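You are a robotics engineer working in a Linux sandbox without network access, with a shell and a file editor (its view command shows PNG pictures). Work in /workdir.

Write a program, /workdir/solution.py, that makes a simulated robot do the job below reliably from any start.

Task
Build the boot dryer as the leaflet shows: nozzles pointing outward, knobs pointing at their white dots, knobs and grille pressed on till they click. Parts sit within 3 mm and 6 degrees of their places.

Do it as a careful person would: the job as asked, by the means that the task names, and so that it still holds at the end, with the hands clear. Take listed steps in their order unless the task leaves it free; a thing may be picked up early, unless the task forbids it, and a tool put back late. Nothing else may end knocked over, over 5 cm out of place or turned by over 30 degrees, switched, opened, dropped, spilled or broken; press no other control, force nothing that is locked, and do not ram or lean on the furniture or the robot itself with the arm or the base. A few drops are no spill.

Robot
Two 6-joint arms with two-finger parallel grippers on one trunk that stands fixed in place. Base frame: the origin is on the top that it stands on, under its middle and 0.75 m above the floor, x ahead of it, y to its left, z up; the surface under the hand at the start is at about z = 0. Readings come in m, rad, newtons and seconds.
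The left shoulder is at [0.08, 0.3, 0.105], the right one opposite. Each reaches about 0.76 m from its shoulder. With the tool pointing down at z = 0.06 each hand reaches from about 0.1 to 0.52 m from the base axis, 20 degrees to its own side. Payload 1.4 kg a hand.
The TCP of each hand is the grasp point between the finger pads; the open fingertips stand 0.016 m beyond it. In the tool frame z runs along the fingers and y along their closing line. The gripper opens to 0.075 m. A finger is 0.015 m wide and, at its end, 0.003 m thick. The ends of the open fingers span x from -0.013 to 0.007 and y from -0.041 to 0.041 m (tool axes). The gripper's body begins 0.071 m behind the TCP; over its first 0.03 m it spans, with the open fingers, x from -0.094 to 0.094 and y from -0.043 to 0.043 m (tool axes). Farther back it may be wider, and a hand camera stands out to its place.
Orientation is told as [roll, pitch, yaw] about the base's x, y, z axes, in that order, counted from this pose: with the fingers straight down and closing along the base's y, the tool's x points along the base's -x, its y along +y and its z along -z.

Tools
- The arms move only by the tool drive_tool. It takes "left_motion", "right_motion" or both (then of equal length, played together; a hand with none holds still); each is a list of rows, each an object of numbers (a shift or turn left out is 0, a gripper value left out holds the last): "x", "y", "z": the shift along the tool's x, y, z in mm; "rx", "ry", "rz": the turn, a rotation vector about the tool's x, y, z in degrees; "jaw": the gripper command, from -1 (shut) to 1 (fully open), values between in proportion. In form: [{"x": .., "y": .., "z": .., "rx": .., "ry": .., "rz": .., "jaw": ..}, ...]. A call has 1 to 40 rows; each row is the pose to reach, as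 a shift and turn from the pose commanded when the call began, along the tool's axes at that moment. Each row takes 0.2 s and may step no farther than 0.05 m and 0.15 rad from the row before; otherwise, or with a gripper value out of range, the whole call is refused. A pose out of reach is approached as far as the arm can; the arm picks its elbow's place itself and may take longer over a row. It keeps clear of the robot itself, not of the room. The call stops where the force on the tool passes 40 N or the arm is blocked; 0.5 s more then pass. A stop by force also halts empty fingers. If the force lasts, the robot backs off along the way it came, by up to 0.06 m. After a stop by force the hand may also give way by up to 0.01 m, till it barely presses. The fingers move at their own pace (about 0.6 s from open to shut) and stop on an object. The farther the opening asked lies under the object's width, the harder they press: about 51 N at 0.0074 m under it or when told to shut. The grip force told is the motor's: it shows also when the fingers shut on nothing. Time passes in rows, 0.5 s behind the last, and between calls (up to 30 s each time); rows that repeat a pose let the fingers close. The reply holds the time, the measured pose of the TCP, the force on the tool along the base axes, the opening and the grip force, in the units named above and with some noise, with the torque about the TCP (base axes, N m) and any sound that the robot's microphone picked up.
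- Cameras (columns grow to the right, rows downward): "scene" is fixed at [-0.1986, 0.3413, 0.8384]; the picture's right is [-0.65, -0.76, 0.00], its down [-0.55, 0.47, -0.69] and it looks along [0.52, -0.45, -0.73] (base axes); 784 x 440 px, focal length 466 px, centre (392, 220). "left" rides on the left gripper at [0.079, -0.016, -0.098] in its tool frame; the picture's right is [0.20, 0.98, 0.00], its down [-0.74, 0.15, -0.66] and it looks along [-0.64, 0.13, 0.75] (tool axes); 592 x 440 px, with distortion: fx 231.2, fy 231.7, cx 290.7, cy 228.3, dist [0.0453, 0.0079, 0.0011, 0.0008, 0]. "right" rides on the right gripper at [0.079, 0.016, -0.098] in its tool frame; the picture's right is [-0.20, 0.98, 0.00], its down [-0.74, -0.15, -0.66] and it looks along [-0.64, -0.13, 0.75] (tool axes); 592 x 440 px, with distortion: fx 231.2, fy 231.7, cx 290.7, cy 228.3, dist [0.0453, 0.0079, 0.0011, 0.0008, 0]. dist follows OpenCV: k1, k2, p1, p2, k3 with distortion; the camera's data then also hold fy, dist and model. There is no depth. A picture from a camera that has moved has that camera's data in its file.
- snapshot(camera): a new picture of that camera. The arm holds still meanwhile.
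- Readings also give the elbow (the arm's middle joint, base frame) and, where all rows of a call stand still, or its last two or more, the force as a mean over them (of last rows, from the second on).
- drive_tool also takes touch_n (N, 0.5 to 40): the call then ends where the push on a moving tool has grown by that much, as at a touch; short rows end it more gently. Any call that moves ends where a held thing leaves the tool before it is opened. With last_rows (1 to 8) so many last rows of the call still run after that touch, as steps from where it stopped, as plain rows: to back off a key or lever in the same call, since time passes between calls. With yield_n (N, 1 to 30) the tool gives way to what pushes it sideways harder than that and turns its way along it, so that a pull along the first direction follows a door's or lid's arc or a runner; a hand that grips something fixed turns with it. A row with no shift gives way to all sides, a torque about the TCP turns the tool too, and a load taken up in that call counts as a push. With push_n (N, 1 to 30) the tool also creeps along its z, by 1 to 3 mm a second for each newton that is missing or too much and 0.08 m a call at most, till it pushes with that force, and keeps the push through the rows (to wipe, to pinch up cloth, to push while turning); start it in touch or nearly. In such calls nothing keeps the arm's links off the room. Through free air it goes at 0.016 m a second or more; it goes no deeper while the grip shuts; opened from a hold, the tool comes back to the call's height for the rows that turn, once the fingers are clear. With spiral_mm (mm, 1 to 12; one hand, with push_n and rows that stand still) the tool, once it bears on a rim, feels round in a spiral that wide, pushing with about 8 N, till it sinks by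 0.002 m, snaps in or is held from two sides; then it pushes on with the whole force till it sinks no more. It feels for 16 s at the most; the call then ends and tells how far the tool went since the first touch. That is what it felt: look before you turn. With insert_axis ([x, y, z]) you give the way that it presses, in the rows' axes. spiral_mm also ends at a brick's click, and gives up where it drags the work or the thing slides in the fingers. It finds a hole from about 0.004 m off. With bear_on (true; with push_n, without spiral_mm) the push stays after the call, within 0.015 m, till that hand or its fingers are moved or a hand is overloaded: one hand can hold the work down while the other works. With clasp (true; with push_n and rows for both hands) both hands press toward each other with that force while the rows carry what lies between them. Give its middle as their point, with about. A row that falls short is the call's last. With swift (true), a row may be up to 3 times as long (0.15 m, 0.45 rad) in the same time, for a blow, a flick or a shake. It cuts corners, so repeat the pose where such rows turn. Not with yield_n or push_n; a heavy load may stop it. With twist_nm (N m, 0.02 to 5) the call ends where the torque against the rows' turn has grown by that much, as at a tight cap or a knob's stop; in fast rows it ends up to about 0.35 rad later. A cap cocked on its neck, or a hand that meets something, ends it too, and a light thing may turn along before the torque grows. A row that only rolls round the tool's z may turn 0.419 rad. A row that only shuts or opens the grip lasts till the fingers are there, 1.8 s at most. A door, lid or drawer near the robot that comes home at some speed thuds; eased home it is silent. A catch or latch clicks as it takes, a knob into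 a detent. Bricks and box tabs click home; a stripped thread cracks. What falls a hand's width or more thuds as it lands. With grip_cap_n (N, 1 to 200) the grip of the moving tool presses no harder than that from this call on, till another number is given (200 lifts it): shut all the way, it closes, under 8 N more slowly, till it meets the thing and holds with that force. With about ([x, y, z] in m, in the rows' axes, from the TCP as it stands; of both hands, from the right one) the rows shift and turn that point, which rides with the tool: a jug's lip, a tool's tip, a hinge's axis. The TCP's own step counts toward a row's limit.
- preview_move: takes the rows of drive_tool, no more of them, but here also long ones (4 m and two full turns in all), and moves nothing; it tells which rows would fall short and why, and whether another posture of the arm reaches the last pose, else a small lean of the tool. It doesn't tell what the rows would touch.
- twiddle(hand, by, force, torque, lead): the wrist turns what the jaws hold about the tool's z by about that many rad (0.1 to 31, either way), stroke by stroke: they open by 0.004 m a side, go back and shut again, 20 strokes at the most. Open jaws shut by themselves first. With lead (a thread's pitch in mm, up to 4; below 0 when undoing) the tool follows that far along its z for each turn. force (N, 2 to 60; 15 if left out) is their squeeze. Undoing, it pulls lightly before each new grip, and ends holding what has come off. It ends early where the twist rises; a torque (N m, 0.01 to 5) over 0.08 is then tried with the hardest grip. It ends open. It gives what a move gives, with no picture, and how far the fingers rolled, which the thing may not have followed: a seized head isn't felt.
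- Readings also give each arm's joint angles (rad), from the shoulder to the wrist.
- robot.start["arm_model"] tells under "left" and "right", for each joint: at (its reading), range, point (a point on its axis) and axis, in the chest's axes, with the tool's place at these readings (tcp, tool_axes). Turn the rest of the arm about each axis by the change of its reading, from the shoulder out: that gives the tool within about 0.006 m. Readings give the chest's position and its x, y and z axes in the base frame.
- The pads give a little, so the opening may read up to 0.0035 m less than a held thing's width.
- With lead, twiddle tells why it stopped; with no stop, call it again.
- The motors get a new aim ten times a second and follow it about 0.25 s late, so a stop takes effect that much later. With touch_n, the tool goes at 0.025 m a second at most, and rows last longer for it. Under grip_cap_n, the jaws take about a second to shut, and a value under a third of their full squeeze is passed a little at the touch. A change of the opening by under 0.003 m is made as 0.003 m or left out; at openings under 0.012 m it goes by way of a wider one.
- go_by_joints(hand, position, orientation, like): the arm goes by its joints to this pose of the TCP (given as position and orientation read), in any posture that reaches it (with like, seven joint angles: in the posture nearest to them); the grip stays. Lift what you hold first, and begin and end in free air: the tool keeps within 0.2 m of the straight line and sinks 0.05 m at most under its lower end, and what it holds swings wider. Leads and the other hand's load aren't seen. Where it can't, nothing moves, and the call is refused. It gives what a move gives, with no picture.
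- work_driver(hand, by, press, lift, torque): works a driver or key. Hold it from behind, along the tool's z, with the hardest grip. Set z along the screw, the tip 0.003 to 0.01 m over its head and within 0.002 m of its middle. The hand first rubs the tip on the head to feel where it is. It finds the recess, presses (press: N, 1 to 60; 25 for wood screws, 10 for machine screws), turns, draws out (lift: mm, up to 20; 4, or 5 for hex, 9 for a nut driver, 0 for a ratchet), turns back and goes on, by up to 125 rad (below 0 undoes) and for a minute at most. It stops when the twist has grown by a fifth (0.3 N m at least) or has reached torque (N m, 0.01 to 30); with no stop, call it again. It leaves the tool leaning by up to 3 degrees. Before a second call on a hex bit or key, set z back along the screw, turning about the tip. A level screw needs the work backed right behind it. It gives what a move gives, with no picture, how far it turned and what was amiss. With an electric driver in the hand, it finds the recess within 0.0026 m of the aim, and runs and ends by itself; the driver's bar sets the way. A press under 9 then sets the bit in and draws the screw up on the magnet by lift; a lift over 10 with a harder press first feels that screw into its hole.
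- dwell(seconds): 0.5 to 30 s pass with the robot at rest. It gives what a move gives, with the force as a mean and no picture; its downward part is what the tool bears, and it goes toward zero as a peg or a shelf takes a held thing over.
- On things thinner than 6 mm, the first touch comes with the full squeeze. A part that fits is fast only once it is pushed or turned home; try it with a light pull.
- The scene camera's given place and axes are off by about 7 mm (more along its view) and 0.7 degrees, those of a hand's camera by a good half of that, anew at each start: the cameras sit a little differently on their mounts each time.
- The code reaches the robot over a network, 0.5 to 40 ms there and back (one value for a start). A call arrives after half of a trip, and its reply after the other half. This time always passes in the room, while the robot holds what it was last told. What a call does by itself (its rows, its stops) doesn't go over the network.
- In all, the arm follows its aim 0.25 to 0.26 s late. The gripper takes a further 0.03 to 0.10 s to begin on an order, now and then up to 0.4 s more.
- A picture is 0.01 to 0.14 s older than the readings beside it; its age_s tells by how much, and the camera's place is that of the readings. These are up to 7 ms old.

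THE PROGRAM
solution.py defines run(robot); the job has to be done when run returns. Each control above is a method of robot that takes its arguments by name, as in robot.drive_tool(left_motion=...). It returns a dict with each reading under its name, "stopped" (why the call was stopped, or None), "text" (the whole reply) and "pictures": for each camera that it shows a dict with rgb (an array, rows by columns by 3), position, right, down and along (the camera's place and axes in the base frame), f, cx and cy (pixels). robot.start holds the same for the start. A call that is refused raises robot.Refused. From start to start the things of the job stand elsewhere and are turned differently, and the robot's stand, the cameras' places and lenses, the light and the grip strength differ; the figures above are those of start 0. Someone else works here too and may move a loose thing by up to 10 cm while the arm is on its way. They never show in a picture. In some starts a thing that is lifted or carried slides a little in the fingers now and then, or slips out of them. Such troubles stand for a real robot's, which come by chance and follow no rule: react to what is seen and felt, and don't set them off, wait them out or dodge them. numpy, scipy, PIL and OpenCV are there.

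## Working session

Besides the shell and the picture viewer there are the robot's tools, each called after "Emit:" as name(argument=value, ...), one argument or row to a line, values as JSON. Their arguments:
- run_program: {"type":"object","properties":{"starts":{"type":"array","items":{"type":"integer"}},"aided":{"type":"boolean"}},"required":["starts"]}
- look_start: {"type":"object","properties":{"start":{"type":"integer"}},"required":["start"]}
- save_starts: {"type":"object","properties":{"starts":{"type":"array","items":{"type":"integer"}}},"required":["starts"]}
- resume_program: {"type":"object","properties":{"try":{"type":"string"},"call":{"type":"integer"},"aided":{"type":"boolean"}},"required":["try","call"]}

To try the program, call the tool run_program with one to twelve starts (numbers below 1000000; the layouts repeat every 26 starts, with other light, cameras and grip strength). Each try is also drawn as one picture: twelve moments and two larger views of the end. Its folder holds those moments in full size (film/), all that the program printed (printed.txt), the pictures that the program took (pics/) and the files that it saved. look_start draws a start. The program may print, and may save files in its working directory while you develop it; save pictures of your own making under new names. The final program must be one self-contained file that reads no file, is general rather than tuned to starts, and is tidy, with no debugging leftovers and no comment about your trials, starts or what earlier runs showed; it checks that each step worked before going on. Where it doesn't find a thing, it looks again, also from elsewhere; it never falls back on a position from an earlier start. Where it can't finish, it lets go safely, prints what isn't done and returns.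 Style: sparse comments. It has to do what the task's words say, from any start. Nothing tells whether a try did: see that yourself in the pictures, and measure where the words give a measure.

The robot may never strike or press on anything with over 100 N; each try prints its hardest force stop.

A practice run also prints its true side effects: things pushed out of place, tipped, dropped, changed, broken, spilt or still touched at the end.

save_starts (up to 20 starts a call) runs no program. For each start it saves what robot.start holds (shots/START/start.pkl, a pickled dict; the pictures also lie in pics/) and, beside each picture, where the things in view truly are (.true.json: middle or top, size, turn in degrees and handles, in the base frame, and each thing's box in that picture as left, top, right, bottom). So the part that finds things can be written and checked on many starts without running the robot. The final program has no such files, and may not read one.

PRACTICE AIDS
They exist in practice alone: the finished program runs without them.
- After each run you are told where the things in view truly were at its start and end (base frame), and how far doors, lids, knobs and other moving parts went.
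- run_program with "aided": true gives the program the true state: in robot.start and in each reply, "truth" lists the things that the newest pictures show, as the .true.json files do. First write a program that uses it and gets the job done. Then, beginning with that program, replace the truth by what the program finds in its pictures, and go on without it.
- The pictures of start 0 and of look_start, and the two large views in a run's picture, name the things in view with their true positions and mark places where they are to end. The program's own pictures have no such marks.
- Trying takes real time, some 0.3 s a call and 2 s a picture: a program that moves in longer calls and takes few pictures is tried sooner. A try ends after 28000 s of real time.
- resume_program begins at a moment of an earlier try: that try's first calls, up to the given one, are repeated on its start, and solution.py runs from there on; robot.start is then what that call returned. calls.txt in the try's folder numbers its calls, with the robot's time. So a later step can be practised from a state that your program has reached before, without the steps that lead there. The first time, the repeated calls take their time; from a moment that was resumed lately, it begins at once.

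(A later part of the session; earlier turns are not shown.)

```bash
cd /workdir; cat src/00_head.py src/40_arm.py
```

```text
"""Builds the boot dryer from its loose parts.

The hand cameras calibrate the arms on the dryer's base. Each part is then found, gripped, measured
in the fingers, lined up over its place, pushed home and checked by fitting its shape to the pictures.
Lengths are in metres, angles in radians, poses are 4 x 4 matrices in the robot's base frame.
"""
import copy
import itertools
from contextlib import suppress
from dataclasses import dataclass
from functools import cached_property, lru_cache
from types import SimpleNamespace

import cv2
import numpy as np
from scipy.interpolate import BPoly
from scipy.spatial import ConvexHull
from scipy.spatial.transform import Rotation

MM = 0.001
DEG = np.pi / 180
X, Y, Z = np.eye(3)


class Failed(Exception):
    """Something went wrong that another try may put right."""


class Stuck(Exception):
    """There is nothing left to try."""


# ---------------------------------------------------------------- geometry

def norm(v):
    return np.linalg.norm(v, axis=-1)


def unit(v):
    return v / np.maximum(norm(v), 1e-12)[..., None]


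def wrap(angle, period=2 * np.pi):
    return (angle + period / 2) % period - period / 2


def shift(p):
    p = np.asarray(p, float)
    T = np.tile(np.eye(4), p.shape[:-1] + (1, 1))
    T[..., :3, 3] = p
    return T


def turn(axis, angle):
    angle = np.asarray(angle, float)
    T = np.tile(np.eye(4), angle.shape + (1, 1))
    i, j = (axis + 1) % 3, (axis + 2) % 3
    T[..., i, i] = T[..., j, j] = np.cos(angle)
    T[..., j, i] = np.sin(angle)
    T[..., i, j] = -np.sin(angle)
    return T


def standing(x, y, yaw=0.0, z=0.0):
    return shift([x, y, z]) @ turn(2, yaw)


def inv(T):
    out = np.zeros_like(T)
    out[..., :3, :3] = np.swapaxes(T[..., :3, :3], -1, -2)
    out[..., :3, 3] = -np.einsum('...ji,...j->...i', T[..., :3, :3], T[..., :3, 3])
    out[..., 3, 3] = 1
    return out


def apply(T, points):
    return points @ np.swapaxes(T[..., :3, :3], -1, -2) + T[..., None, :3, 3]


def from_twist(x):
    T = shift(x[:3])
    T[:3, :3] = Rotation.from_rotvec(x[3:]).as_matrix()
    return T


def to_twist(T):
    return np.r_[T[:3, 3], Rotation.from_matrix(T[:3, :3]).as_rotvec()]


def adjoint(T):
    R = T[:3, :3]
    return np.block([[R, np.cross(T[:3, 3], R.T).T], [np.zeros((3, 3)), R]])


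def heading(T):
    return np.arctan2(T[..., 1, 0], T[..., 0, 0])


def lean(T):
    return np.arccos(np.clip(T[..., 2, 2], -1, 1))


def circle(n):
    a = (np.arange(n) + 0.5) * 2 * np.pi / n
    return np.c_[np.cos(a), np.sin(a), np.zeros(n)]


def grid(*axes):
    return np.stack(np.meshgrid(*axes, indexing='ij'), -1)


def between(a, b, n):
    return np.linspace(a, b, 2 * n + 1)[1::2]


# ---------------------------------------------------------------- arm kinematics

DOWN = np.diag([-1.0, 1, -1, 1])
SHOULDER = {'left': shift([0.06, 0.3, 0.105]), 'right': shift([0.06, -0.3, 0.105])}
JOINT_AXES = (2, 1, 1, 1, 0, 2)
LINKS = shift([[0, 0, 0], [0.02, 0, 0], [0, 0, 0.264], [-0.06, 0, 0.245], [0, 0, 0.074], [0, 0, 0]])
FLANGE = shift([0.044, 0, 0.1663])
RANGE = {hand: np.array([[low, -1.53, 0.04, -1.535, -1.535, -2.055], [high, 2.05, 3.05, 1.535, 1.535, 2.055]])
         for hand, low, high in (('left', -3.0, 2.55), ('right', -2.55, 3.0))}
MOUNT = {
    hand: from_twist(np.r_[0.0786, 0.0162 * side, -0.0975, Rotation.from_matrix(
        [[-0.2029 * side, -0.7384, -0.6431], [0.9792, -0.1531 * side, -0.1332 * side],
         [0, -0.6567, 0.7542]]).as_rotvec()])
    for hand, side in (('left', -1), ('right', 1))}


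def chain(root, q):
    """Frames of the six joints and of the tool, for one posture or many."""
    frames, T = [], root
    for k, axis in enumerate(JOINT_AXES):
        T = T @ LINKS[k] @ turn(axis, q[..., k])
        frames.append(T)
    return frames + [T @ FLANGE]


def joint_twists(back, frames):
    """Per radian of each joint, the twist of the frame whose inverse is back."""
    return np.array([adjoint(back @ T)[:, 3 + axis] for T, axis in zip(frames, JOINT_AXES)]).T


def solve_joints(root, tool):
    """The elbow-up posture for a tool pose; NaN where it is out of reach."""
    wrist = inv(root) @ tool @ inv(FLANGE)
    x, y, z = np.moveaxis(wrist[..., :3, 3], -1, 0)
    swing = np.arctan2(y, x)
    M = turn(2, -swing) @ wrist
    tip = np.arcsin(np.clip(-M[..., 1, 2], -1, 1))
    pitch = (np.arctan2(M[..., 0, 2], M[..., 2, 2]) + 0.5) % (2 * np.pi) - 0.5
    roll = heading(inv(turn(1, pitch) @ turn(0, tip)) @ M)
    r = np.hypot(x, y) - 0.02 - 0.074 * np.sin(pitch)
    h = z - 0.074 * np.cos(pitch)
    a, b = 0.264, np.hypot(0.06, 0.245)
    c = (r * r + h * h - a * a - b * b) / (2 * a * b)
    bend = np.arccos(np.where(np.abs(c) < 1, c, np.nan))
    lift = np.arctan2(r, h) - np.arctan2(b * np.sin(bend), a + b * np.cos(bend))
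    elbow = bend + np.arctan2(0.06, 0.245)
    return np.stack([swing, lift, elbow, pitch - lift - elbow, tip, roll], -1)


def joint_room(hand, q):
    """Least distance from a joint limit or from a stretched elbow."""
    low, high = RANGE[hand]
    return np.nan_to_num(np.minimum(np.minimum(q - low, high - q).min(-1), (q[..., 2] - 0.5) / 3), nan=-1.0)


def in_range(hand, q, margin):
    return np.clip(q, RANGE[hand][0] + margin, RANGE[hand][1] - margin)


def pointing(position, yaw, tilt):
    """A tool pose whose fingers lean by tilt from straight down toward the heading yaw."""
    return shift(position) @ turn(2, yaw) @ turn(1, -np.asarray(tilt)) @ DOWN


# ---------------------------------------------------------------- motion

OPEN = 0.075
STIFFNESS = np.array([80, 80, 80, 10, 10, 10])
FRICTION = np.array([5.5, 12.5, 14, 12.5, 11, 11]) * 0.001


class Arm:
    """Drives one arm along joint paths, leading each joint by its friction."""

    def __init__(self, robot, hand, calibration):
        self.robot, self.hand, self.calibration = robot, hand, calibration
        self.way = np.zeros(6)
        self.q, self.clicked = None, False
        self.take(robot.start)
        self.aim, self.adrift = self.read, True

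    def take(self, reply):
        self.reply = reply
        self.read = shift(reply[self.hand + '_position'])
        self.read[:3, :3] = Rotation.from_euler('xyz', reply[self.hand + '_orientation']).as_matrix() @ DOWN[:3, :3]
        q = solve_joints(SHOULDER[self.hand], self.read)
        if self.q is not None:
            self.way = np.clip(self.way + (q - self.q) / 0.003, -1, 1)
        self.q = q
        self.gap = reply[self.hand + '_finger_gap']
        self.clicked |= 'snap' in reply.get('text', '')

    @property
    def tool(self):
        return self.calibration.tool(self.hand, self.q, self.way)

    @property
    def lead(self):
        """How far each joint's command is ahead of its reading."""
        return solve_joints(SHOULDER[self.hand], self.aim) - self.q

    def joints(self, tool):
        """The posture for a tool pose, as near as the joints' ranges allow."""
        return in_range(self.hand, self.calibration.joints(self.hand, tool), 0.02)

    def rows(self, poses, gap=None):
        rows = []
        for pose in poses:
            x = to_twist(inv(self.aim) @ pose) / np.repeat([MM, DEG], 3)
            rows.append(dict(zip(('x', 'y', 'z', 'rx', 'ry', 'rz'), x.tolist())))
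            if gap is not None:
                rows[-1]['jaw'] = float(np.clip(2 * gap / OPEN - 1, -1, 1))
        return {self.hand + '_motion': rows}

    def drive(self, poses, gap=None, **options):
        """Plays commanded poses; tells whether the arm stopped short."""
        for k in range(0, len(poses), 40):
            part = poses[k:k + 40]
            try:
                self.take(self.robot.drive_tool(**self.rows(part, gap), **options))
            except self.robot.Refused as refusal:
                raise Failed('a move was refused') from refusal
            self.aim = part[-1]
            if self.reply['stopped'] or 'out of reach' in self.reply['text']:
                self.aim, self.adrift = self.read, True
                return True
        return False

    def anchor(self):
        """Makes the commanded pose known again."""
        pose = chain(SHOULDER[self.hand], in_range(self.hand, self.q, 0.01))[-1]
        angles = Rotation.from_matrix((pose @ DOWN)[:3, :3]).as_euler('xyz')
        self.adrift = False
        with suppress(self.robot.Refused):
            self.take(self.robot.go_by_joints(hand=self.hand, position=pose[:3, 3].tolist(),
                                              orientation=angles.tolist()))
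            self.aim = pose

    def command(self, path, step, **options):
        """Runs the commanded joints through the postures of path, step metres a row."""
        if self.adrift:
            self.anchor()
        fine = densify(np.r_[[self.q + self.lead], in_range(self.hand, path, 0.004)], 0.01)
        tools = chain(SHOULDER[self.hand], fine)[-1]
        turns = np.arccos(np.clip((np.einsum('nij,nij->n', tools[1:, :3, :3], tools[:-1, :3, :3]) - 1) / 2, -1, 1))
        cost = np.maximum(norm(np.diff(tools[:, :3, 3], axis=0)) / step, turns / min(0.135, 6 * step))
        cost = np.r_[0, np.cumsum(cost + 1e-9)]
        ease = [0.3, 0.65] if cost[-1] > 4 else []
        steps = np.r_[ease, np.ones(max(1, int(np.ceil(cost[-1] - 2 * sum(ease))))), ease[::-1]]
        marks = np.r_[np.cumsum(steps) / steps.sum(), 1] * cost[-1]
        rows = np.stack([np.interp(marks, cost, column) for column in fine.T], -1)
        return self.drive(chain(SHOULDER[self.hand], rows)[-1], **options)

    def follow(self, path, step=0.035, **options):
        """Moves the joints themselves along path."""
        path = densify(np.r_[[self.q], path], 0.02)
        moves = np.diff(path, axis=0)
        moving = np.abs(path - path[0]).max(0) > 0.0012
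        lead = FRICTION * np.clip(moves / (0.05 * np.abs(moves).max(1, keepdims=True) + 1e-9), -1, 1) * moving
        return self.command(np.r_[[path[0] + lead[0]], path[1:] + lead], step, **options)

    def line_to(self, tool, step=0.012, **options):
        """Moves the tool straight to a pose."""
        return self.follow(self.joints(straight(self.tool, tool))[1:], step, **options)

    def miss(self, tool, point):
        """The way from a point that rides with the tool to where that pose would put it."""
        return (apply(tool, point[None]) - apply(self.tool, point[None]))[0]

    def settle(self, tool, point, within, tries):
        """Steps till the point misses by no more than a distance, which grows with each try and counts less in height."""
        for k in range(tries):
            askew = norm(to_twist(inv(tool) @ self.tool)[3:])
            if norm(self.miss(tool, point) * [1, 1, 0.4]) < within * (1 + 0.2 * k) and askew < DEG:
                return True
            error = self.joints(tool) - self.joints(self.tool)
            way = np.sign(error) * (np.abs(error) > 0.0015)
            lead = self.lead / FRICTION
            lead = FRICTION * np.where(way == 0, lead.clip(-0.7, 0.7), way * (way * lead).clip(0.85, 1.4))
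            if np.isnan(error).any() or self.command([self.q + error * np.abs(way) + lead], 0.015):
                break
        return False

    def press(self, point, force):
        """Bears straight down with a point that rides with the tool, then lets up."""
        *frames, tool = self.calibration.frames(self.hand, self.q)
        lead = -force * joint_twists(shift(-apply(tool, point[None])[0]), frames)[2] / STIFFNESS
        self.command([self.q + lead + np.clip(5 * lead, -FRICTION, FRICTION)], 0.006)
        self.command([self.q], 0.012)

    def allows(self, *tools):
        """Whether the robot would let the hand go through these poses."""
        poses = chain(SHOULDER[self.hand], self.joints(np.array(tools)))[-1]
        return not np.isnan(poses).any() and 'fall short' not in self.robot.preview_move(**self.rows(poses))['text']

    def withdraw(self, level=False):
        """Draws the open fingers back from round a part, by another way if the first is shut."""
        start = self.tool
        for away in (backed_off(start, 0.055, level), start @ shift(-0.055 * Z), raised(start, 0.055)):
            with suppress(Failed):
                self.line_to(away)
            if norm((self.tool - start)[:3, 3]) > 0.025:
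                return

    def jaws(self, gap):
        self.drive([self.aim] * 2, gap)


def densify(path, step):
    if np.isnan(path).any():
        raise Failed('a pose is out of reach')
    pieces = [np.linspace(a, b, int(np.abs(b - a).max() / step) + 2)[1:] for a, b in zip(path, path[1:])]
    return np.concatenate([path[:1]] + pieces)


def raised(tools, rise):
    return shift(rise * Z) @ tools


def backed_off(tools, by, level=False):
    """Tool poses drawn back, half way between straight up and along the fingers, or else nearly level."""
    away = np.cross(Z, tools[..., :3, 1]) + 0.1 * Z if level else unit(Z - tools[..., :3, 2])
    return shift(away * np.asarray(by)[..., None]) @ tools


def straight(a, b, step=0.008):
    x = to_twist(inv(a) @ b)
    n = int(max(norm(x[:3]) / step, norm(x[3:]) / (6 * step))) + 2
    return np.array([a @ from_twist(x * k) for k in np.linspace(0, 1, n)])
```

```bash
cd /workdir; cat src/10_shapes.py src/30_calibration.py
```

```text
# ---------------------------------------------------------------- shapes

def slab(low, high, corner=0.0):
    """A block: its pose, its half sizes and the radius of its four upright corners."""
    return shift(np.add(low, high) / 2), np.subtract(high, low) / 2, corner


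def post(a, b, radius):
    T = shift(np.add(a, b) / 2)
    T[:3, :3] = Rotation.align_vectors([np.subtract(b, a)], [Z])[0].as_matrix()
    return T, np.array([radius, radius, norm(np.subtract(b, a)) / 2]), radius


def distance(blocks, points, reach=0.08):
    """Signed distance from each point to the nearest block, at most reach."""
    flat = points.reshape(-1, 3).T.astype(np.float32)
    out = np.full(flat.shape[1], reach)
    for T, half, corner in blocks if flat.size else ():
        size = np.abs(T[:3, :3]) @ half + reach
        near = np.flatnonzero((np.abs(flat - T[:3, 3:].astype(np.float32)) < size[:, None]).all(0))
        if len(near):
            x, y, z = np.abs(T[:3, :3].T @ (flat[:, near] - T[:3, 3:])) - (half - [corner, corner, 0])[:, None]
            side = np.hypot(x.clip(0), y.clip(0)) + np.maximum(x, y).clip(None, 0) - corner
            gap = np.hypot(side.clip(0), z.clip(0)) + np.maximum(side, z).clip(None, 0)
            out[near] = np.minimum(out[near], gap)
    return out.reshape(points.shape[:-1])


class Shape:
    """A thing's edges, its curved outlines, the convex solids that hide things and the blocks that bound it.

    Built in millimetres. A line's sign is +1 where its outer side is the brighter one, -1 where it is
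    the darker one and 0 where either may be; it shows only from the side that `face` points to.
    A line with a fillet is a rounded right-angled corner.
    """

    def __init__(self):
        self.lines, self.sweeps, self.solids, self.blocks = [], [], [], []
        self.colour = None

    def line(self, points, tangent, outward, sign=0, face=(0, 0, 0), fillet=0):
        tangent, outward, face = (np.broadcast_to(np.array(v, float), points.shape) for v in (tangent, outward, face))
        sign, fillet = np.full((2, len(points)), [[sign], [fillet * MM]])
        self.lines.append((points * MM, unit(tangent), unit(outward), sign, face, fillet))

    def segment(self, a, b, outward, n, sign=0, face=(0, 0, 0), fillet=0):
        self.line(between(a, b, n), np.subtract(b, a), outward, sign, face, fillet)

    def rim(self, r, z, up, n, fillet):
        """The rounded upper (up is +1) or lower (-1) end of an upright rod."""
        u = circle(n)
        self.line(u * r + z * Z, np.cross(Z, u), u + up * Z, fillet=fillet)

    def ring(self, r, z, n, sign=0, side=0, at=(0, 0)):
        """A circle on a top face (side 0), or only its near (+1) or far (-1) half."""
        u = circle(n)
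        self.line(u * r + [*at, z], np.cross(Z, u), u, sign, side * u if side else Z)

    def sweep(self, centres, axes, radii, slopes):
        self.sweeps.append((centres * MM, axes, radii * MM, slopes))

    def solid(self, corners):
        corners = np.asarray(corners, float) * MM
        self.solids.append((corners, np.unique(ConvexHull(corners).equations.round(7), axis=0)))

    def rod(self, r, z0, z1, n, at=(0, 0), r1=None):
        r1 = r1 or r
        self.sweep(between([*at, z0], [*at, z1], n), np.tile(Z, (n, 1)), between(r, r1, n),
                   np.full(n, (r1 - r) / (z1 - z0)))
        self.solid(np.r_[circle(16) * r + [*at, z0], circle(16) * r1 + [*at, z1]])
        self.blocks.append(post(np.array([*at, z0]) * MM, np.array([*at, z1]) * MM, r * MM))

    def can(self, r, height, top, foot, n, m, r1=None):
        """A rod from the ground up, with fillets at its top and its foot."""
        self.rod(r, 0, height, n, r1=r1)
        self.rim(r1 or r, height, 1, m, top)
        self.rim(r, 0, -1, m, foot)

    def box(self, hx, hy, z0, z1, top, foot, side, n):
        for k, (j, z, fillet) in itertools.product((1, -1), ((1, z1, top), (-1, z0, foot))):
            self.segment((2 - hx, k * hy, z), (hx - 2, k * hy, z), (0, k, j), n, fillet=fillet)
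            self.segment((k * hx, 2 - hy, z), (k * hx, hy - 2, z), (k, 0, j), n // 3, fillet=fillet)
            self.segment((k * hx, j * hy, z0 + 2), (k * hx, j * hy, z1 - 2), (k, j, 0), n, fillet=side)
        self.solid(list(itertools.product((hx, -hx), (hy, -hy), (z0, z1))))
        self.blocks.append(slab(np.array([-hx, -hy, z0]) * MM, np.array([hx, hy, z1]) * MM))

    def finish(self):
        self.lines = [np.concatenate(column) for column in zip(*self.lines)]
        self.sweeps = [np.concatenate(column) for column in zip(*self.sweeps)]
        self.corners = np.concatenate([corners for corners, _ in self.solids])
        self.middle = (self.corners.min(0) + self.corners.max(0)) / 2
        return self

    def blocks_at(self, pose):
        return [(pose @ T, half, corner) for T, half, corner in self.blocks]

    def probes(self, scale=1.0, grow=0.0):
        """Points all over the shape's blocks, shrunk or grown."""
        ring = np.r_[circle(8), [0 * Z]]
        return np.concatenate([apply(T, ((ring if corner else np.sign(ring)) + k * Z) * (half * scale + grow))
                               for T, half, corner in self.blocks
                               for k in np.linspace(-1, 1, 2 + int(half[2] / 0.015))])

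    def edges(self, eye):
        """Edge points as seen from eye, their normals across the line of sight, signs and visibility."""
        points, tangent, outward, sign, face, fillet = self.lines
        ray = unit(points - eye)
        normal = np.cross(ray, tangent)
        shown = ((face * ray).sum(1) <= 0) & (norm(normal) > 0.12)
        normal = unit(normal) * np.where((normal * outward).sum(1) < 0, -1, 1)[:, None]
        points = points + fillet[:, None] * (normal - np.sqrt(2) * outward)
        shown &= (fillet == 0) | ((normal * outward).sum(1) > np.sqrt(0.5))
        if self.sweeps:
            centres, axes, radii, slopes = self.sweeps
            along = ((eye - centres) * axes).sum(1)
            across = eye - centres - along[:, None] * axes
            c = ((radii + slopes * along) / np.maximum(norm(across), 1e-6)).clip(-1, 1)[:, None]
            for k in (1, -1):
                u = c * unit(across) + k * np.sqrt(1 - c * c) * np.cross(axes, unit(across))
                points = np.r_[points, centres + radii[:, None] * u]
                normal = np.r_[normal, unit(u - slopes[:, None] * axes)]
                shown = np.r_[shown, np.abs(c[:, 0]) < 0.97]
                sign = np.r_[sign, 0 * radii]
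        return points, normal, sign, shown

    def hides(self, eye, points, grow=-0.7 * MM):
        hidden = np.zeros(len(points), bool)
        for _, planes in self.solids:
            rate = (points - eye) @ planes[:, :3].T
            t = -(planes[:, :3] @ eye + planes[:, 3] - grow) / np.where(np.abs(rate) < 1e-12, 1e-12, rate)
            hidden |= np.where(rate < 0, t, 0).max(1) < np.where(rate < 0, 1, t).min(1).clip(None, 1)
        return hidden


DECK, SPIGOT_TOP = 49.8, 84
SPIGOTS = [(68.2, 85.2), (68.2, -85.2), (-68, 85.2), (-68, -85.2)]
WELL_X, SLOT_X, HEAT_X, TIMER_X = 30.1, 97, -37.7, -91.9


def dryer_shape(r=15.3, vent=11.65, bar=1.2, well=24.25, lip=55.85, wall=26.9, sx=7.45, sy=20.8, edge=1.05):
    s = Shape()
    hx, hy, corner = 120, 135, 22.3
    for z, inset, side in ((DECK - 0.4, 0.4, -1), (DECK - edge, 0.2, 1), (4.1, 0, 1)):
        for k, u in enumerate(np.split(circle(24), 4)):
            centre = [(hx - corner) * (1, -1, -1, 1)[k], (hy - corner) * (1, 1, -1, -1)[k], z]
            s.line(u * (corner - inset) + centre, np.cross(Z, u), u, 0, side * u)
        for k in (1, -1):
            x, y = k * (hx - inset), k * (hy - inset)
            s.segment((x, corner - hy, z), (x, hy - corner, z), k * X, 30, 0, side * k * X)
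            s.segment((corner - hx, y, z), (hx - corner, y, z), k * Y, 26, 0, side * k * Y)
    rim = circle(16) * corner + np.sign(circle(16)) * [hx - corner, hy - corner, 0]
    s.solid(np.r_[rim + 4.1 * Z, rim + (DECK - 0.4) * Z])
    s.blocks.append(slab(np.array([-hx, -hy, 0]) * MM, np.array([hx, hy, DECK]) * MM, corner * MM))
    s.blocks.append(post(WELL_X * MM * X, np.array([WELL_X, 0, 56]) * MM, 27 * MM))
    for x, y in SPIGOTS:
        s.rod(r, DECK, SPIGOT_TOP - 1.5, 8, (x, y))
        s.ring(r, DECK, 24, side=1, at=(x, y))
        s.ring(vent, SPIGOT_TOP, 24, 1, at=(x, y))
        for a, b in itertools.product((X, -X), (Y, -Y)):
            for out, run in ((a, b), (b, a)):
                start = np.array([x, y, SPIGOT_TOP]) + bar * out
                s.segment(start + 3 * run, start + 10 * run, out, 2, -1, Z)
    s.ring(well, lip, 48, 1, at=(WELL_X, 0))
    s.ring(wall, DECK, 40, side=1, at=(WELL_X, 0))
    for k in (1, -1):
        s.segment((SLOT_X + k * sx, -18, DECK), (SLOT_X + k * sx, 18, DECK), k * X, 10, 1, Z)
        s.segment((SLOT_X - 5, k * sy, DECK), (SLOT_X + 5, k * sy, DECK), k * Y, 4, 1, Z)
    for x in (HEAT_X, TIMER_X):
        s.ring(3.04, DECK, 16, -1, at=(x, 23))
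        s.ring(2.6, 57, 8, -1, at=(x, 0))
    return s.finish()


def tube_shape(height, r, step, length=19.85, spigot=15.45, ledge=1.1, foot=0.1, top=3.7, vent=11.55):
    s = Shape()
    shoulder = height - length
    s.can(r, shoulder, ledge, foot, int(height // 6), 40)
    s.ring(step, shoulder, 40, side=1)
    s.rod(spigot, shoulder, height - 1.5, 5)
    s.rim(spigot, height, 1, 32, top)
    s.ring(vent, height, 24, 1)
    return s.finish()


def cup_shape(wall=12.9, top=0.1, foot=1.4, inner=27.7, hub=20.16, hole=15.8):
    s = Shape()
    s.can(30, wall, top, foot, 4, 56)
    s.ring(inner, wall, 48, 1)
    s.ring(hub, 14, 40, -1)
    s.ring(hole, 14, 40, 1)
    s.solid(np.r_[circle(16) * hub, circle(16) * hub + 14 * Z])
    return s.finish()


def grille_shape(r=29.87, height=21.6, top=2.5, foot=0.4, first=24.15, pitch=5.51, width=2.54):
    s = Shape()
    s.can(r, height, top, foot, 6, 56)
    for k in range(3):
        s.ring(first - k * pitch, height, 24, 1)
        s.ring(first - k * pitch - width, height, 24, -1)
    return s.finish()


def filter_shape(r=23.9, disc=12.4, top=0.5, foot=2.8, green=20.8, level=12.2, hx=16, hy=3, fin=1):
    s = Shape()
    s.can(r, disc, top, foot, 3, 48)
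    s.ring(green, level, 40, 1)
    s.box(hx, hy, level, 28, fin, 0.1, fin, 6)
    return s.finish()


def cedar_shape(hx=20, hy=6.85, height=45, top=2.7, foot=1, side=0.1):
    s = Shape()
    s.box(hx, hy, 0, height, top, foot, side, 15)
    return s.finish()


def knob_shape(r, r1, end, top=2.6, foot=0.2, height=18.5, start=1.6, half=1.75, level=18.2):
    s = Shape()
    s.can(r, height, top, foot, 6, 32, r1)
    for k in (1, -1):
        s.segment((start + 1, k * half, level), (end - 1, k * half, level), k * Y, 8, -1, Z)
    s.segment((start, -0.5, level), (start, 0.5, level), -X, 1, -1, Z)
    return s.finish()


def nozzle_shape(spine, mouth, radii=(18.45, 17.2, 20.05, 11.27), collar=32, foot=0.3, r=18.72):
    """A collar and a spout that follows a cubic Bezier curve; spine holds x and z of its last three points."""
    s = Shape()
    s.rod(r, 0, collar, 8)
    s.rim(r, 0, -1, 40, foot)
    curve = BPoly(np.c_[np.insert([(0, collar), *spine], 1, 0, 1), radii][:, None], [0, 1])

    def stations(t):
        value, speed = curve(t), curve(t, 1)
        return value[:, :3], unit(speed[:, :3]), value[:, 3], speed[:, 3] / norm(speed[:, :3])

    s.sweep(*stations(between(0, 1, 18)))
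    centres, axes, radii, _ = stations(np.linspace(0, 1, 5))
    spokes = [circle(24) @ [np.cross(Y, axis), Y, axis] for axis in axes]
    rings = [centre + r * u for centre, r, u in zip(centres, radii, spokes)]
    for k in range(4):
        s.solid(np.r_[rings[k], rings[k + 1]])
        s.blocks.append(post(centres[k] * MM, centres[k + 1] * MM, radii[k:k + 2].mean() * MM))
    out, tangent = spokes[-1], np.cross(axes[-1], spokes[-1])
    s.line(rings[-1], tangent, out + axes[-1], fillet=0.1)
    if mouth:
        s.line(centres[-1] + mouth * out, tangent, out, 1, axes[-1])
    return s.finish()


def leaflet_shape(half=206, length=295, tip=28 * DEG):
    s = Shape()
    top = length * np.array([np.sin(tip), 0, np.cos(tip)])
    s.segment(-half * Y, half * Y, -top, 40)
    s.segment(top - half * Y, top + half * Y, top, 20)
    for k in (1, -1):
        s.segment(k * half * Y, top + k * half * Y, k * Y, 25)
    s.solid([a + k * half * Y for a in (0 * top, top, top * [1, 0, 0]) for k in (1, -1)])
    T, size, corner = slab(np.array([0, -half, 0]) * MM, np.array([20, half, length]) * MM)
    s.blocks.append((turn(1, tip) @ T, size, corner))
    return s.finish()


def finger_shape(side):
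    """One finger in the tool frame with the jaws shut; side is the sign of its y."""
    s = Shape()
    tip = [(6, 0, 16), (2, 0, 16), (6, 3, 16), (2, 3, 16)]
    knee = [(6, 0, 3), (-10, 0, 6), (6, 5, 3), (-10, 5, 6)]
    root = [(10, 3, -60), (-68, 3, -48), (10, 24, -58), (-68, 24, -48)]
    plate = [(10, 3, -70), (-68, 3, -70), (10, 24, -70), (-68, 24, -70)]
    for lower, upper in ((tip, knee), (knee, root), (root, plate)):
        s.solid(np.array(lower + upper) * [1, side, 1])
    s.segment((6, 0, 0), (6, 0, 1), X, 1)
    return s.finish()


def screen(*spans):
    """A box on the robot that only matters for what it hides."""
    s = Shape()
    s.solid(list(itertools.product(*spans)))
    return s


DRYER = dryer_shape()
LEAFLET = leaflet_shape()
FINGERS = {side: finger_shape(side) for side in (1, -1)}
PALM = screen((13, -94), (55, -55), (-69, -110))
UPPER_ARM = screen((32, -32), (36, -36), (-30, 150))
FOOT_PLATE = screen((28, -28), (95, -95), (-65, -45))


# ---------------------------------------------------------------- calibration

class Calibration:
    """The dryer's place and all that the readings get wrong, estimated from pictures of the dryer.

    The state holds the dryer's x, y and yaw, the scene camera's error and, for each arm, the error of its
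    foot, its joint offsets, the error of its camera's mount, its joints' sag and their backlash.
    """

    ARM = np.r_[[0.025] * 3, [0.01] * 3, [0.04] * 6, [0.004] * 3, [0.006] * 3,
                0, 0.002, 0.003, 0.01, 0.015, 0, [0.002] * 6] + 1e-6
    START = {'scene': 3, 'left': 9, 'right': 39}
    JITTER = spread_of(0.3 * MM, 0.0015, 0.0015)

    def __init__(self):
        self.x = np.r_[0.3, np.zeros(68)]
        self.cov = np.diag(np.r_[0.1, 0.2, 0.3, [0.007] * 3, [0.01] * 3, self.ARM, self.ARM] ** 2)
        for hand, root in SHOULDER.items():
            self.trust(hand, solve_joints(root, pointing(root[:3, 3] + [0.35, 0, 0.02], 0, 0)), 0.003)
        self.prior = self.x.copy(), self.cov.copy()
        self.samples = []

    def trust(self, hand, q, error):
        """Takes the fingertips' read position at a posture to be right within an error."""
        *frames, tool = chain(SHOULDER[hand], q)
        back, J = inv(tool), np.zeros((3, len(self.x)))
        J[:, self.START[hand]:][:, :12] = np.c_[adjoint(back @ SHOULDER[hand]), joint_twists(back, frames)][:3]
        self.cov -= self.cov @ J.T @ np.linalg.solve(J @ self.cov @ J.T + error ** 2 * np.eye(3), J @ self.cov)

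    @property
    def dryer(self):
        return standing(*self.x[:3])

    def terms(self, hand):
        return self.x[self.START[hand]:][:30].reshape(5, 6)

    def root(self, hand):
        return SHOULDER[hand] @ from_twist(self.terms(hand)[0])

    def mount(self, hand):
        return from_twist(self.terms(hand)[2]) @ MOUNT[hand]

    @staticmethod
    def load(q):
        """Roughly the torque that the arm's weight puts on each joint."""
        upper, fore = q[..., 1], q[..., 1] + q[..., 2]
        hand = fore + q[..., 3]
        wrist = 0.8 * np.sin(hand) + 1.6 * np.sin(hand) * np.cos(q[..., 4])
        elbow = wrist + 5 * np.sin(fore - 0.24)
        none = np.zeros_like(upper)
        return np.stack([none, elbow + 8.4 * np.sin(upper), elbow, wrist, -1.6 * np.cos(hand) * np.sin(q[..., 4]),
                         none], -1)

    def frames(self, hand, q, way=0):
        _, offset, _, sag, lash = self.terms(hand)
        return chain(self.root(hand), q + offset + sag * self.load(q) + lash * way)

    def tool(self, hand, q, way=0):
        return self.frames(hand, q, way)[-1]

    def joints(self, hand, tool):
        """The readings at which the tool truly has this pose."""
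        _, offset, _, sag, _ = self.terms(hand)
        q = solve_joints(self.root(hand), tool) - offset
        return q - sag * self.load(q)

    def camera(self, view):
        """The camera's pose, and the twists of the world in it per unit of each state."""
        J = np.zeros((6, len(self.x)))
        k = self.START[view.camera]
        if view.camera == 'scene':
            J[:, k:k + 6] = -np.eye(6)
            return view.read @ from_twist(self.x[k:k + 6]), J
        frames = self.frames(view.camera, view.q, view.way)
        pose = frames[-1] @ self.mount(view.camera)
        back = inv(pose)
        axes = joint_twists(back, frames)
        J[:, k:k + 30] = -np.hstack([adjoint(back @ self.root(view.camera)), axes, adjoint(back @ frames[-1]),
                                     axes * self.load(view.q), axes * view.way])
        return pose, J

    def expect(self, view, pose, on_dryer=False):
        """A thing's pose in the camera, the derivative of its twist by the state, and the arm's jitter."""
        camera, J = self.camera(view)
        T = inv(camera) @ pose
        J = adjoint(inv(T)) @ J
        if on_dryer:
            J[:, :3] = adjoint(inv(pose) @ shift(self.dryer[:3, 3]))[:, [0, 1, 5]]
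        A = adjoint(inv(T) @ shift(0.12 * Z))
        return T, J, A @ self.JITTER @ A.T

    def doubt(self, hand, q):
        """How unsure the dryer's pose would be in a picture from this posture."""
        _, J, jitter = self.expect(SimpleNamespace(camera=hand, q=q, way=0), self.dryer, True)
        return np.linalg.slogdet(J @ self.cov @ J.T + jitter)[1]

    def add(self, view, measured, information):
        """Takes in the dryer's pose as fitted in a camera's frame; pictures that disagree with the rest count less."""
        camera = SimpleNamespace(camera=view.camera, read=view.read, q=view.q, way=view.way)
        self.samples.append((camera, measured, information))
        mean, cov = self.prior
        for trusted in (camera, camera, None, None):
            A = np.linalg.inv(cov)
            b = A @ (mean - self.x)
            for view, measured, information in self.samples:
                T, J, jitter = self.expect(view, self.dryer, True)
                W, off = information @ np.linalg.inv(np.eye(6) + jitter @ information), to_twist(inv(T) @ measured)
                W /= 1 if view is trusted else 1 + (off @ W @ off / 25) ** 2
                A, b = A + J.T @ W @ J, b + J.T @ W @ off
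            self.cov = np.linalg.inv(A)
            self.x = self.x + self.cov @ b

    def loosen(self, distance):
        """Allows for the dryer having slid by about this much."""
        self.cov = self.cov.copy()
        self.cov[:3, :3] += np.diag([1, 1, 25]) * distance ** 2
        self.prior, self.samples = (self.x.copy(), self.cov.copy()), []
```

```bash
cd /workdir; cat src/50_space.py src/60_parts.py
```

```text
# ---------------------------------------------------------------- free space

def finger_balls(gap):
    """Balls (x, y, z, radius) that fill the fingers, in the tool frame."""
    balls = []
    for z in (14, 7, -2, -14, -29, -46, -62):
        r = min(1.7 + 0.145 * (16 - z), 11)
        near, far = 7.3 - 0.05 * z - r, max(1.02 * z - 18, -68) + r
        for x in np.linspace(near, far, 2 + int((near - far) / (2 * r + 6))):
            balls += [(x, side * (gap / MM / 2 + r), z, r) for side in (1, -1)]
    return np.array(balls) * MM


def hand_balls(hand, gap):
    y = MOUNT[hand][1, 3] / MM
    palm = [(x, k, -90, 20) for x in (-8, -42, -76) for k in (-30, 0, 30)]
    palm += [(-85, k, -80, 10) for k in (-34, -11, 11, 34)] + [(x, k, -80, 10) for x in (-59, -25, 3) for k in (-34, 34)]
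    camera = [(82, y, -101, 21), (56, y, -112, 12), (32, y, -118, 14)]
    return np.r_[finger_balls(gap), np.array(palm + camera + [(-44, 0, -130, 38)]) * MM]


def lowest(tools, balls):
    """The height of the hand's lowest point, with more to spare under the palm than under the fingers."""
    radii = balls[:, 3] + 0.011 * (balls[:, 2] < -0.07)
    return (tools[..., 2, :3] @ balls[:, :3].T - radii).min(-1) + tools[..., 2, 3]


ARM_BALLS = {1: [(0, 0, 130, 45), (0, 0, 200, 45)],
             2: [(0, 0, 0, 52), (-55, 0, 20, 48), (-60, 0, 80, 42), (-60, 0, 135, 40), (-60, 0, 190, 40)],
             3: [(0, 0, 0, 54), (-58, 0, 66, 46)], 4: [(0, 0, 0, 40)]}
TABLE = slab([-2, -2, -1], [2, 2, 0])
STAND = [post(0 * Z, 0.036 * Z, 0.037), post([0.02, 0, 0.05], [-0.25, 0, 0.75], 0.012)]
for y in (0.3, -0.3):
    STAND += [slab([0.038, y - 0.09, 0], [0.082, y + 0.09, 0.043]), post([0.063, y, 0], [0.063, y, 0.123], 0.044)]
KEEP_OFF = 0.017
TALLEST = 0.105


class Space:
    """The room that one arm has among a set of blocks, with its jaws at a gap and perhaps holding points."""

    def __init__(self, calibration, hand, blocks, gap, held=np.zeros((0, 3)), keep_off=KEEP_OFF):
        self.calibration, self.hand, self.blocks, self.keep_off = calibration, hand, blocks, keep_off
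        self.tool_balls = np.r_[hand_balls(hand, gap), np.c_[held, np.zeros(len(held))]]

    def balls(self, frames):
        groups = [(frames[k], np.array(balls) * MM) for k, balls in ARM_BALLS.items()] + [(frames[-1], self.tool_balls)]
        return (np.concatenate([apply(T, balls[:, :3]) for T, balls in groups], -2),
                np.concatenate([balls[:, 3] for _, balls in groups]))

    def clearance(self, q):
        """Room to the blocks, and to where the robot, going by its readings, stops short of its stand or arm."""
        centres, radii = self.balls(self.calibration.frames(self.hand, q))
        room = (distance(self.blocks, centres) - radii).min(-1)
        centres, _ = self.balls(chain(SHOULDER[self.hand], q))
        stand = (distance(STAND, centres[..., 2:, :], 0.1) - radii[2:]).min(-1)
        bulky = centres[..., np.isin(radii, (0.020, 0.021)), None, :]
        own = (norm(bulky - centres[..., None, :7, :]) - radii[:7] - 0.015).min((-1, -2))
        return np.minimum(room, np.minimum(stand, own) - self.keep_off)

    def height(self, q):
        """How far the hand and its load are over the table."""
        return lowest(self.calibration.tool(self.hand, q), self.tool_balls)

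    def route(self, start, goal):
        """Postures from start to goal with free straight joint moves between them, high over the table."""
        ends = np.array([start, goal])
        tools, rooms, heights = self.calibration.tool(self.hand, ends), self.clearance(ends), self.height(ends)
        lifted = self.calibration.joints(self.hand, shift(np.arange(1, 7)[:, None, None] * 0.025 * Z) @ tools)
        lifted = np.where(np.isnan(lifted), ends, in_range(self.hand, lifted, 0.05))
        rng = np.random.default_rng(0)

        def free(q):
            away = self.calibration.tool(self.hand, q)[:, None, :3, 3] - tools[:, :3, 3]
            high = self.height(q) > np.minimum(TALLEST, (heights - 0.01 + 0.6 * norm(away[..., :2])).min(1))
            inside = joint_room(self.hand, q) > min(0.04, joint_room(self.hand, ends).min() - 0.001)
            return high & inside & (self.clearance(q) > np.minimum(margin, (rooms - 0.002 + 0.1 * norm(away)).min(1)))

        for margin in (0.018, 0.013, 0.008):
            path = find_way(ends, lifted, free, rng)
            if path is not None:
                return cut_corners(path, free)
        raise Failed('there is no free path')


def free_part(a, b, free):
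    """The postures on the line from a to b up to the first that isn't free, and whether that is all of it."""
    line = densify(np.array([a, b]), 0.03)
    for k in range(1, len(line), 12):
        good = free(line[k:k + 12])
        if not good.all():
            return line[:k + good.argmin()], False
    return line, True


def find_way(ends, hints, free, rng):
    """Grows a tree of free moves from each end, first toward the hints, till the two meet."""
    trees = [[[end]] for end in ends]

    def grow(tree, target):
        branch = min(tree, key=lambda branch: norm((branch[-1] - target) * [1, 1, 0.8, 0.5, 0.4, 0.25]))
        line, whole = free_part(branch[-1], target, free)
        if whole or len(line) > 4:
            branch = branch + [line[-1 if whole else -3]]
            tree.append(branch)
        return branch, whole

    for k in range(600):
        side = k % 2
        target = trees[side][rng.integers(len(trees[side]))][-1] + rng.normal(0, 0.6, 6) * rng.random() - [0, 0.1, 0, 0, 0, 0]
        known = len(trees[side])
        near, _ = grow(trees[side], hints[k // 2, side] if k < 2 * len(hints) else target)
        if len(trees[side]) > known:
            far, met = grow(trees[1 - side], near[-1])
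            if met:
                return np.array(near + far[-2::-1])[::1 - 2 * side]
    return None


def cut_corners(path, free):
    """The postures after the first on a shorter way along a free path."""
    for _ in range(2):
        dense, kept = densify(path, 0.25), [0]
        while kept[-1] < len(dense) - 1:
            ahead = range(len(dense) - 1, kept[-1] + 1, -1)
            kept.append(next((k for k in ahead if free_part(dense[kept[-1]], dense[k], free)[1]), kept[-1] + 1))
        path = dense[kept[::-1]]
    return path[1:]


# ---------------------------------------------------------------- the parts and the leaflet's steps

AZIMUTHS, TILTS = np.meshgrid(np.arange(36) * 10 * DEG, np.arange(-29, 31) * 6 * DEG, indexing='ij')


class Hold:
    """The grips, by azimuth and tilt, that pinch a part across a width at a height, aside of its axis (mm).

    Flat faces take the azimuth `facing` or its opposite, within a tolerance (degrees). A shallow hold uses
    the very tips of the fingers. A rough hold only serves to move the part about on the table. With a cant
    the fingers lean across their closing line and rock the part over as they shut.
    """

    def __init__(self, shape, width, height, facing=0, tolerance=90, aside=0, cant=0, shallow=False, rough=False):
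        self.width, self.point, self.rough = width * MM, np.array([0, aside, height]) * MM, rough
        self.liking = 0.1 if cant else 0.2 if rough else 1
        top = shape.corners[:, 2].max()
        self.opening = min(OPEN, self.width + (0.017 if cant else 0.026))
        self.parting = OPEN if top > 0.06 else min(OPEN, self.width + 0.014)
        self.pad = (0.012 if shallow else 0.008) * Z
        self.grips = pointing(np.tile(self.point, AZIMUTHS.shape + (1,)), AZIMUTHS, TILTS) @ shift(-self.pad)
        balls = hand_balls('left', self.width)
        room = distance(shape.blocks, apply(self.grips, balls[:, :3])) - balls[:, 3]
        self.allowed = (room > np.where(balls[:, 2] < -0.07, 0.013, -0.002)).all(-1)
        self.depth = top - self.point[2] + 0.012
        askew = np.abs(wrap(AZIMUTHS - facing * DEG, np.pi))
        self.allowed &= askew < (tolerance + 1) * DEG
        self.cost = 0.008 * np.abs(TILTS - 12 * DEG) + (0.02 * askew if tolerance < 90 else 0)
        if shape.sweeps:
            bulge = self.bulge(shape)
            self.allowed &= rough | (bulge < 0.0003)
            self.cost = self.cost + np.minimum(2 * bulge, 0.04)
        self.rock = shift(self.point) @ turn(0, cant * DEG) @ shift(-self.point)
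        self.grips = self.rock @ self.grips

    def above_table(self, pose):
        """Which grips keep the hand off the table with the part at this pose."""
        tools = pose @ self.grips
        return (lowest(tools, hand_balls('left', self.width)) > 0.001) & (tools[..., 2, 2] < -0.4)

    def bulge(self, shape):
        """For each grip, by how much a spout would stand in a finger's way above the pinch."""
        centres, _, radii, _ = (column[shape.sweeps[0][:, 2] > self.point[2]] for column in shape.sweeps)
        centres, balls = apply(inv(self.grips), centres), finger_balls(0)[::2]
        aside = (norm(centres[..., None, ::2] - balls[:, :3:2]) - balls[:, 3] - 0.002).min(-1).clip(0)
        proud = np.abs(centres[..., 1]) + np.sqrt((radii ** 2 - aside ** 2).clip(0)) - self.width / 2
        return np.where(aside < radii, proud + 0.03 * centres[..., 2].clip(None, 0), 0).max(-1, initial=0)


def lying(shape, down):
    """The pose of a shape on the table, its middle over the origin, with this direction pointing down."""
    T = from_twist(np.r_[0, 0, 0, Rotation.align_vectors([-Z], [down])[0].as_rotvec()])
    x, y, _ = apply(T, shape.middle[None])[0]
    return shift([-x, -y, -apply(T, shape.corners)[:, 2].min()]) @ T


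class Kind:
    """A sort of part; turns tells how many of its yaws, in steps of ten degrees, look alike.

    Each of its sides is a direction that points down when it has fallen over.
    """

    def __init__(self, name, shape, colour, turns, holds, sides=(), clicks=False, swivels=False):
        self.name, self.shape, self.colour, self.turns = name, shape, colour, turns
        shape.colour = colour
        self.holds, self.clicks, self.swivels = [Hold(shape, **hold) for hold in holds], clicks, swivels
        self.rests = [np.eye(4)] + [lying(shape, side) for side in sides]
        self.inside, around = shape.probes(0.72), shape.probes(1, 0.016)
        self.around = around[distance(shape.blocks, around) > 0.012]

    def rest(self, pose):
        """The rest that is nearest to a pose."""
        return max(self.rests, key=lambda rest: rest[2, :3] @ pose[2, :3])

    def yaws(self, rest):
        """The headings at which the part looks different in a rest."""
        turns = self.turns if abs(rest[2, 2]) > 0.9 else 1
        return np.arange(0, 359 / turns, 15) * DEG

    def like(self, old, new):
        """A new pose, with the old one's turn about the part's axis where that doesn't show."""
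        return new @ turn(2, -heading(inv(old) @ new)) if self.turns == 36 else new

    def spun(self, pose):
        """An upright pose turned in steps through all the part's different looks."""
        return pose @ turn(2, self.yaws(pose)) if lean(pose) < 0.3 else pose[None]


def nozzle(name, colour, spine, mouth):
    holds = [dict(width=37.5, height=25), dict(width=37.5, height=14, shallow=True),
             dict(width=37.5, height=22, shallow=True, rough=True), dict(width=37, height=38, tolerance=40, rough=True)]
    return Kind(name, nozzle_shape(spine, mouth), colour, 1, holds, [(0.17, 1, 0), (0.17, -1, 0)], swivels=True)


CEDAR = Kind('cedar block', cedar_shape(), 'brown', 2,
             [dict(width=40, height=38, facing=90, tolerance=30),
              *(dict(width=14, height=38, tolerance=0, cant=cant, shallow=True, rough=True) for cant in (0, 16, -16)),
              dict(width=40, height=37, facing=90, tolerance=0, aside=-3, shallow=True, rough=True)], [Y, X])
FILTER = Kind('filter', filter_shape(), 'green', 2,
              [dict(width=6, height=19.9, tolerance=0, shallow=True), dict(width=47.6, height=8, shallow=True)])
GRILLE = Kind('grille', grille_shape(), 'white', 36, [dict(width=59.6, height=12, shallow=True)], clicks=True)
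HEAT_KNOB = Kind('heat knob', knob_shape(14.5, 13.4, 12.8), 'red', 1, [dict(width=28.8, height=10, shallow=True)],
                 clicks=True)
TIMER_KNOB = Kind('timer knob', knob_shape(16.9, 16.1, 15.3), 'black', 1, [dict(width=34, height=10, shallow=True)],
                  clicks=True)
CUP = Kind('drip cup', cup_shape(), 'blue', 36, [dict(width=60, height=8, shallow=True)])
TUBE = Kind('air tube', tube_shape(94.7, 19.1, 18.2), 'white', 36, [dict(width=38, height=50)], [X])
EXTENSION = Kind('extension', tube_shape(72, 18.8, 18.7), 'blue', 36, [dict(width=38, height=32)], [X])
BOOT = nozzle('boot nozzle', 'black', [(3.37, 51), (11.1, 63.5), (40.05, 86.05)], 0)
SHOE = nozzle('shoe nozzle', 'orange', [(3.53, 45.2), (9.3, 53.4), (34.4, 69.7)], 8.8)


@dataclass(eq=False)
class Part:
    kind: Kind
    pose: np.ndarray
    place: 'Place' = None

    @property
    def blocks(self):
        """The blocks that bound it; a loose part's are given the wider a berth the higher they are."""
        berth = 0 if self.place else 0.06
        return [(T, half + berth * T[2, 3], corner + berth * T[2, 3]) for T, half, corner in self.kind.shape.blocks_at(self.pose)]


@dataclass(eq=False)
class Place:
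    """Where a part belongs in the dryer's frame, and the height of its foot as it starts to go on."""
    kind: Kind
    x: float
    y: float
    seat: float
    entry: float
    yaw: float = 0.0
    below: 'Place' = None
    part: Part = None
    tries: int = 0
    setbacks: int = 0
    sound: bool = False
    done: bool = False

    @property
    def depth(self):
        return (self.entry - self.seat) * MM

    def pose(self):
        return standing(self.x * MM, self.y * MM, self.yaw, self.seat * MM)


def leaflet_steps():
    left = np.pi / 2
    cups = [Place(CUP, x, y, DECK, SPIGOT_TOP) for x, y in SPIGOTS]
    tubes = [Place(TUBE, cup.x, cup.y, DECK + 14, SPIGOT_TOP, below=cup) for cup in cups]

    def on(kind, below, shoulder):
        seat = below.seat + shoulder
        return Place(kind, below.x, below.y, seat, seat + 20, np.sign(below.y) * left, below)

    extensions = [on(EXTENSION, tube, 75) for tube in tubes[:2]]
    well = Place(FILTER, WELL_X, 0, 38, 56, left)
    return [[Place(CEDAR, SLOT_X, 0, 28.5, DECK, left), well],
            [Place(GRILLE, WELL_X, 0, DECK, 58, below=well)],
            [Place(HEAT_KNOB, HEAT_X, 0, DECK, 57, left), Place(TIMER_KNOB, TIMER_X, 0, DECK, 57, left)],
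            cups, tubes, extensions,
            [on(BOOT, extension, 52) for extension in extensions],
            [on(SHOE, tube, 75) for tube in tubes[2:]]]
```

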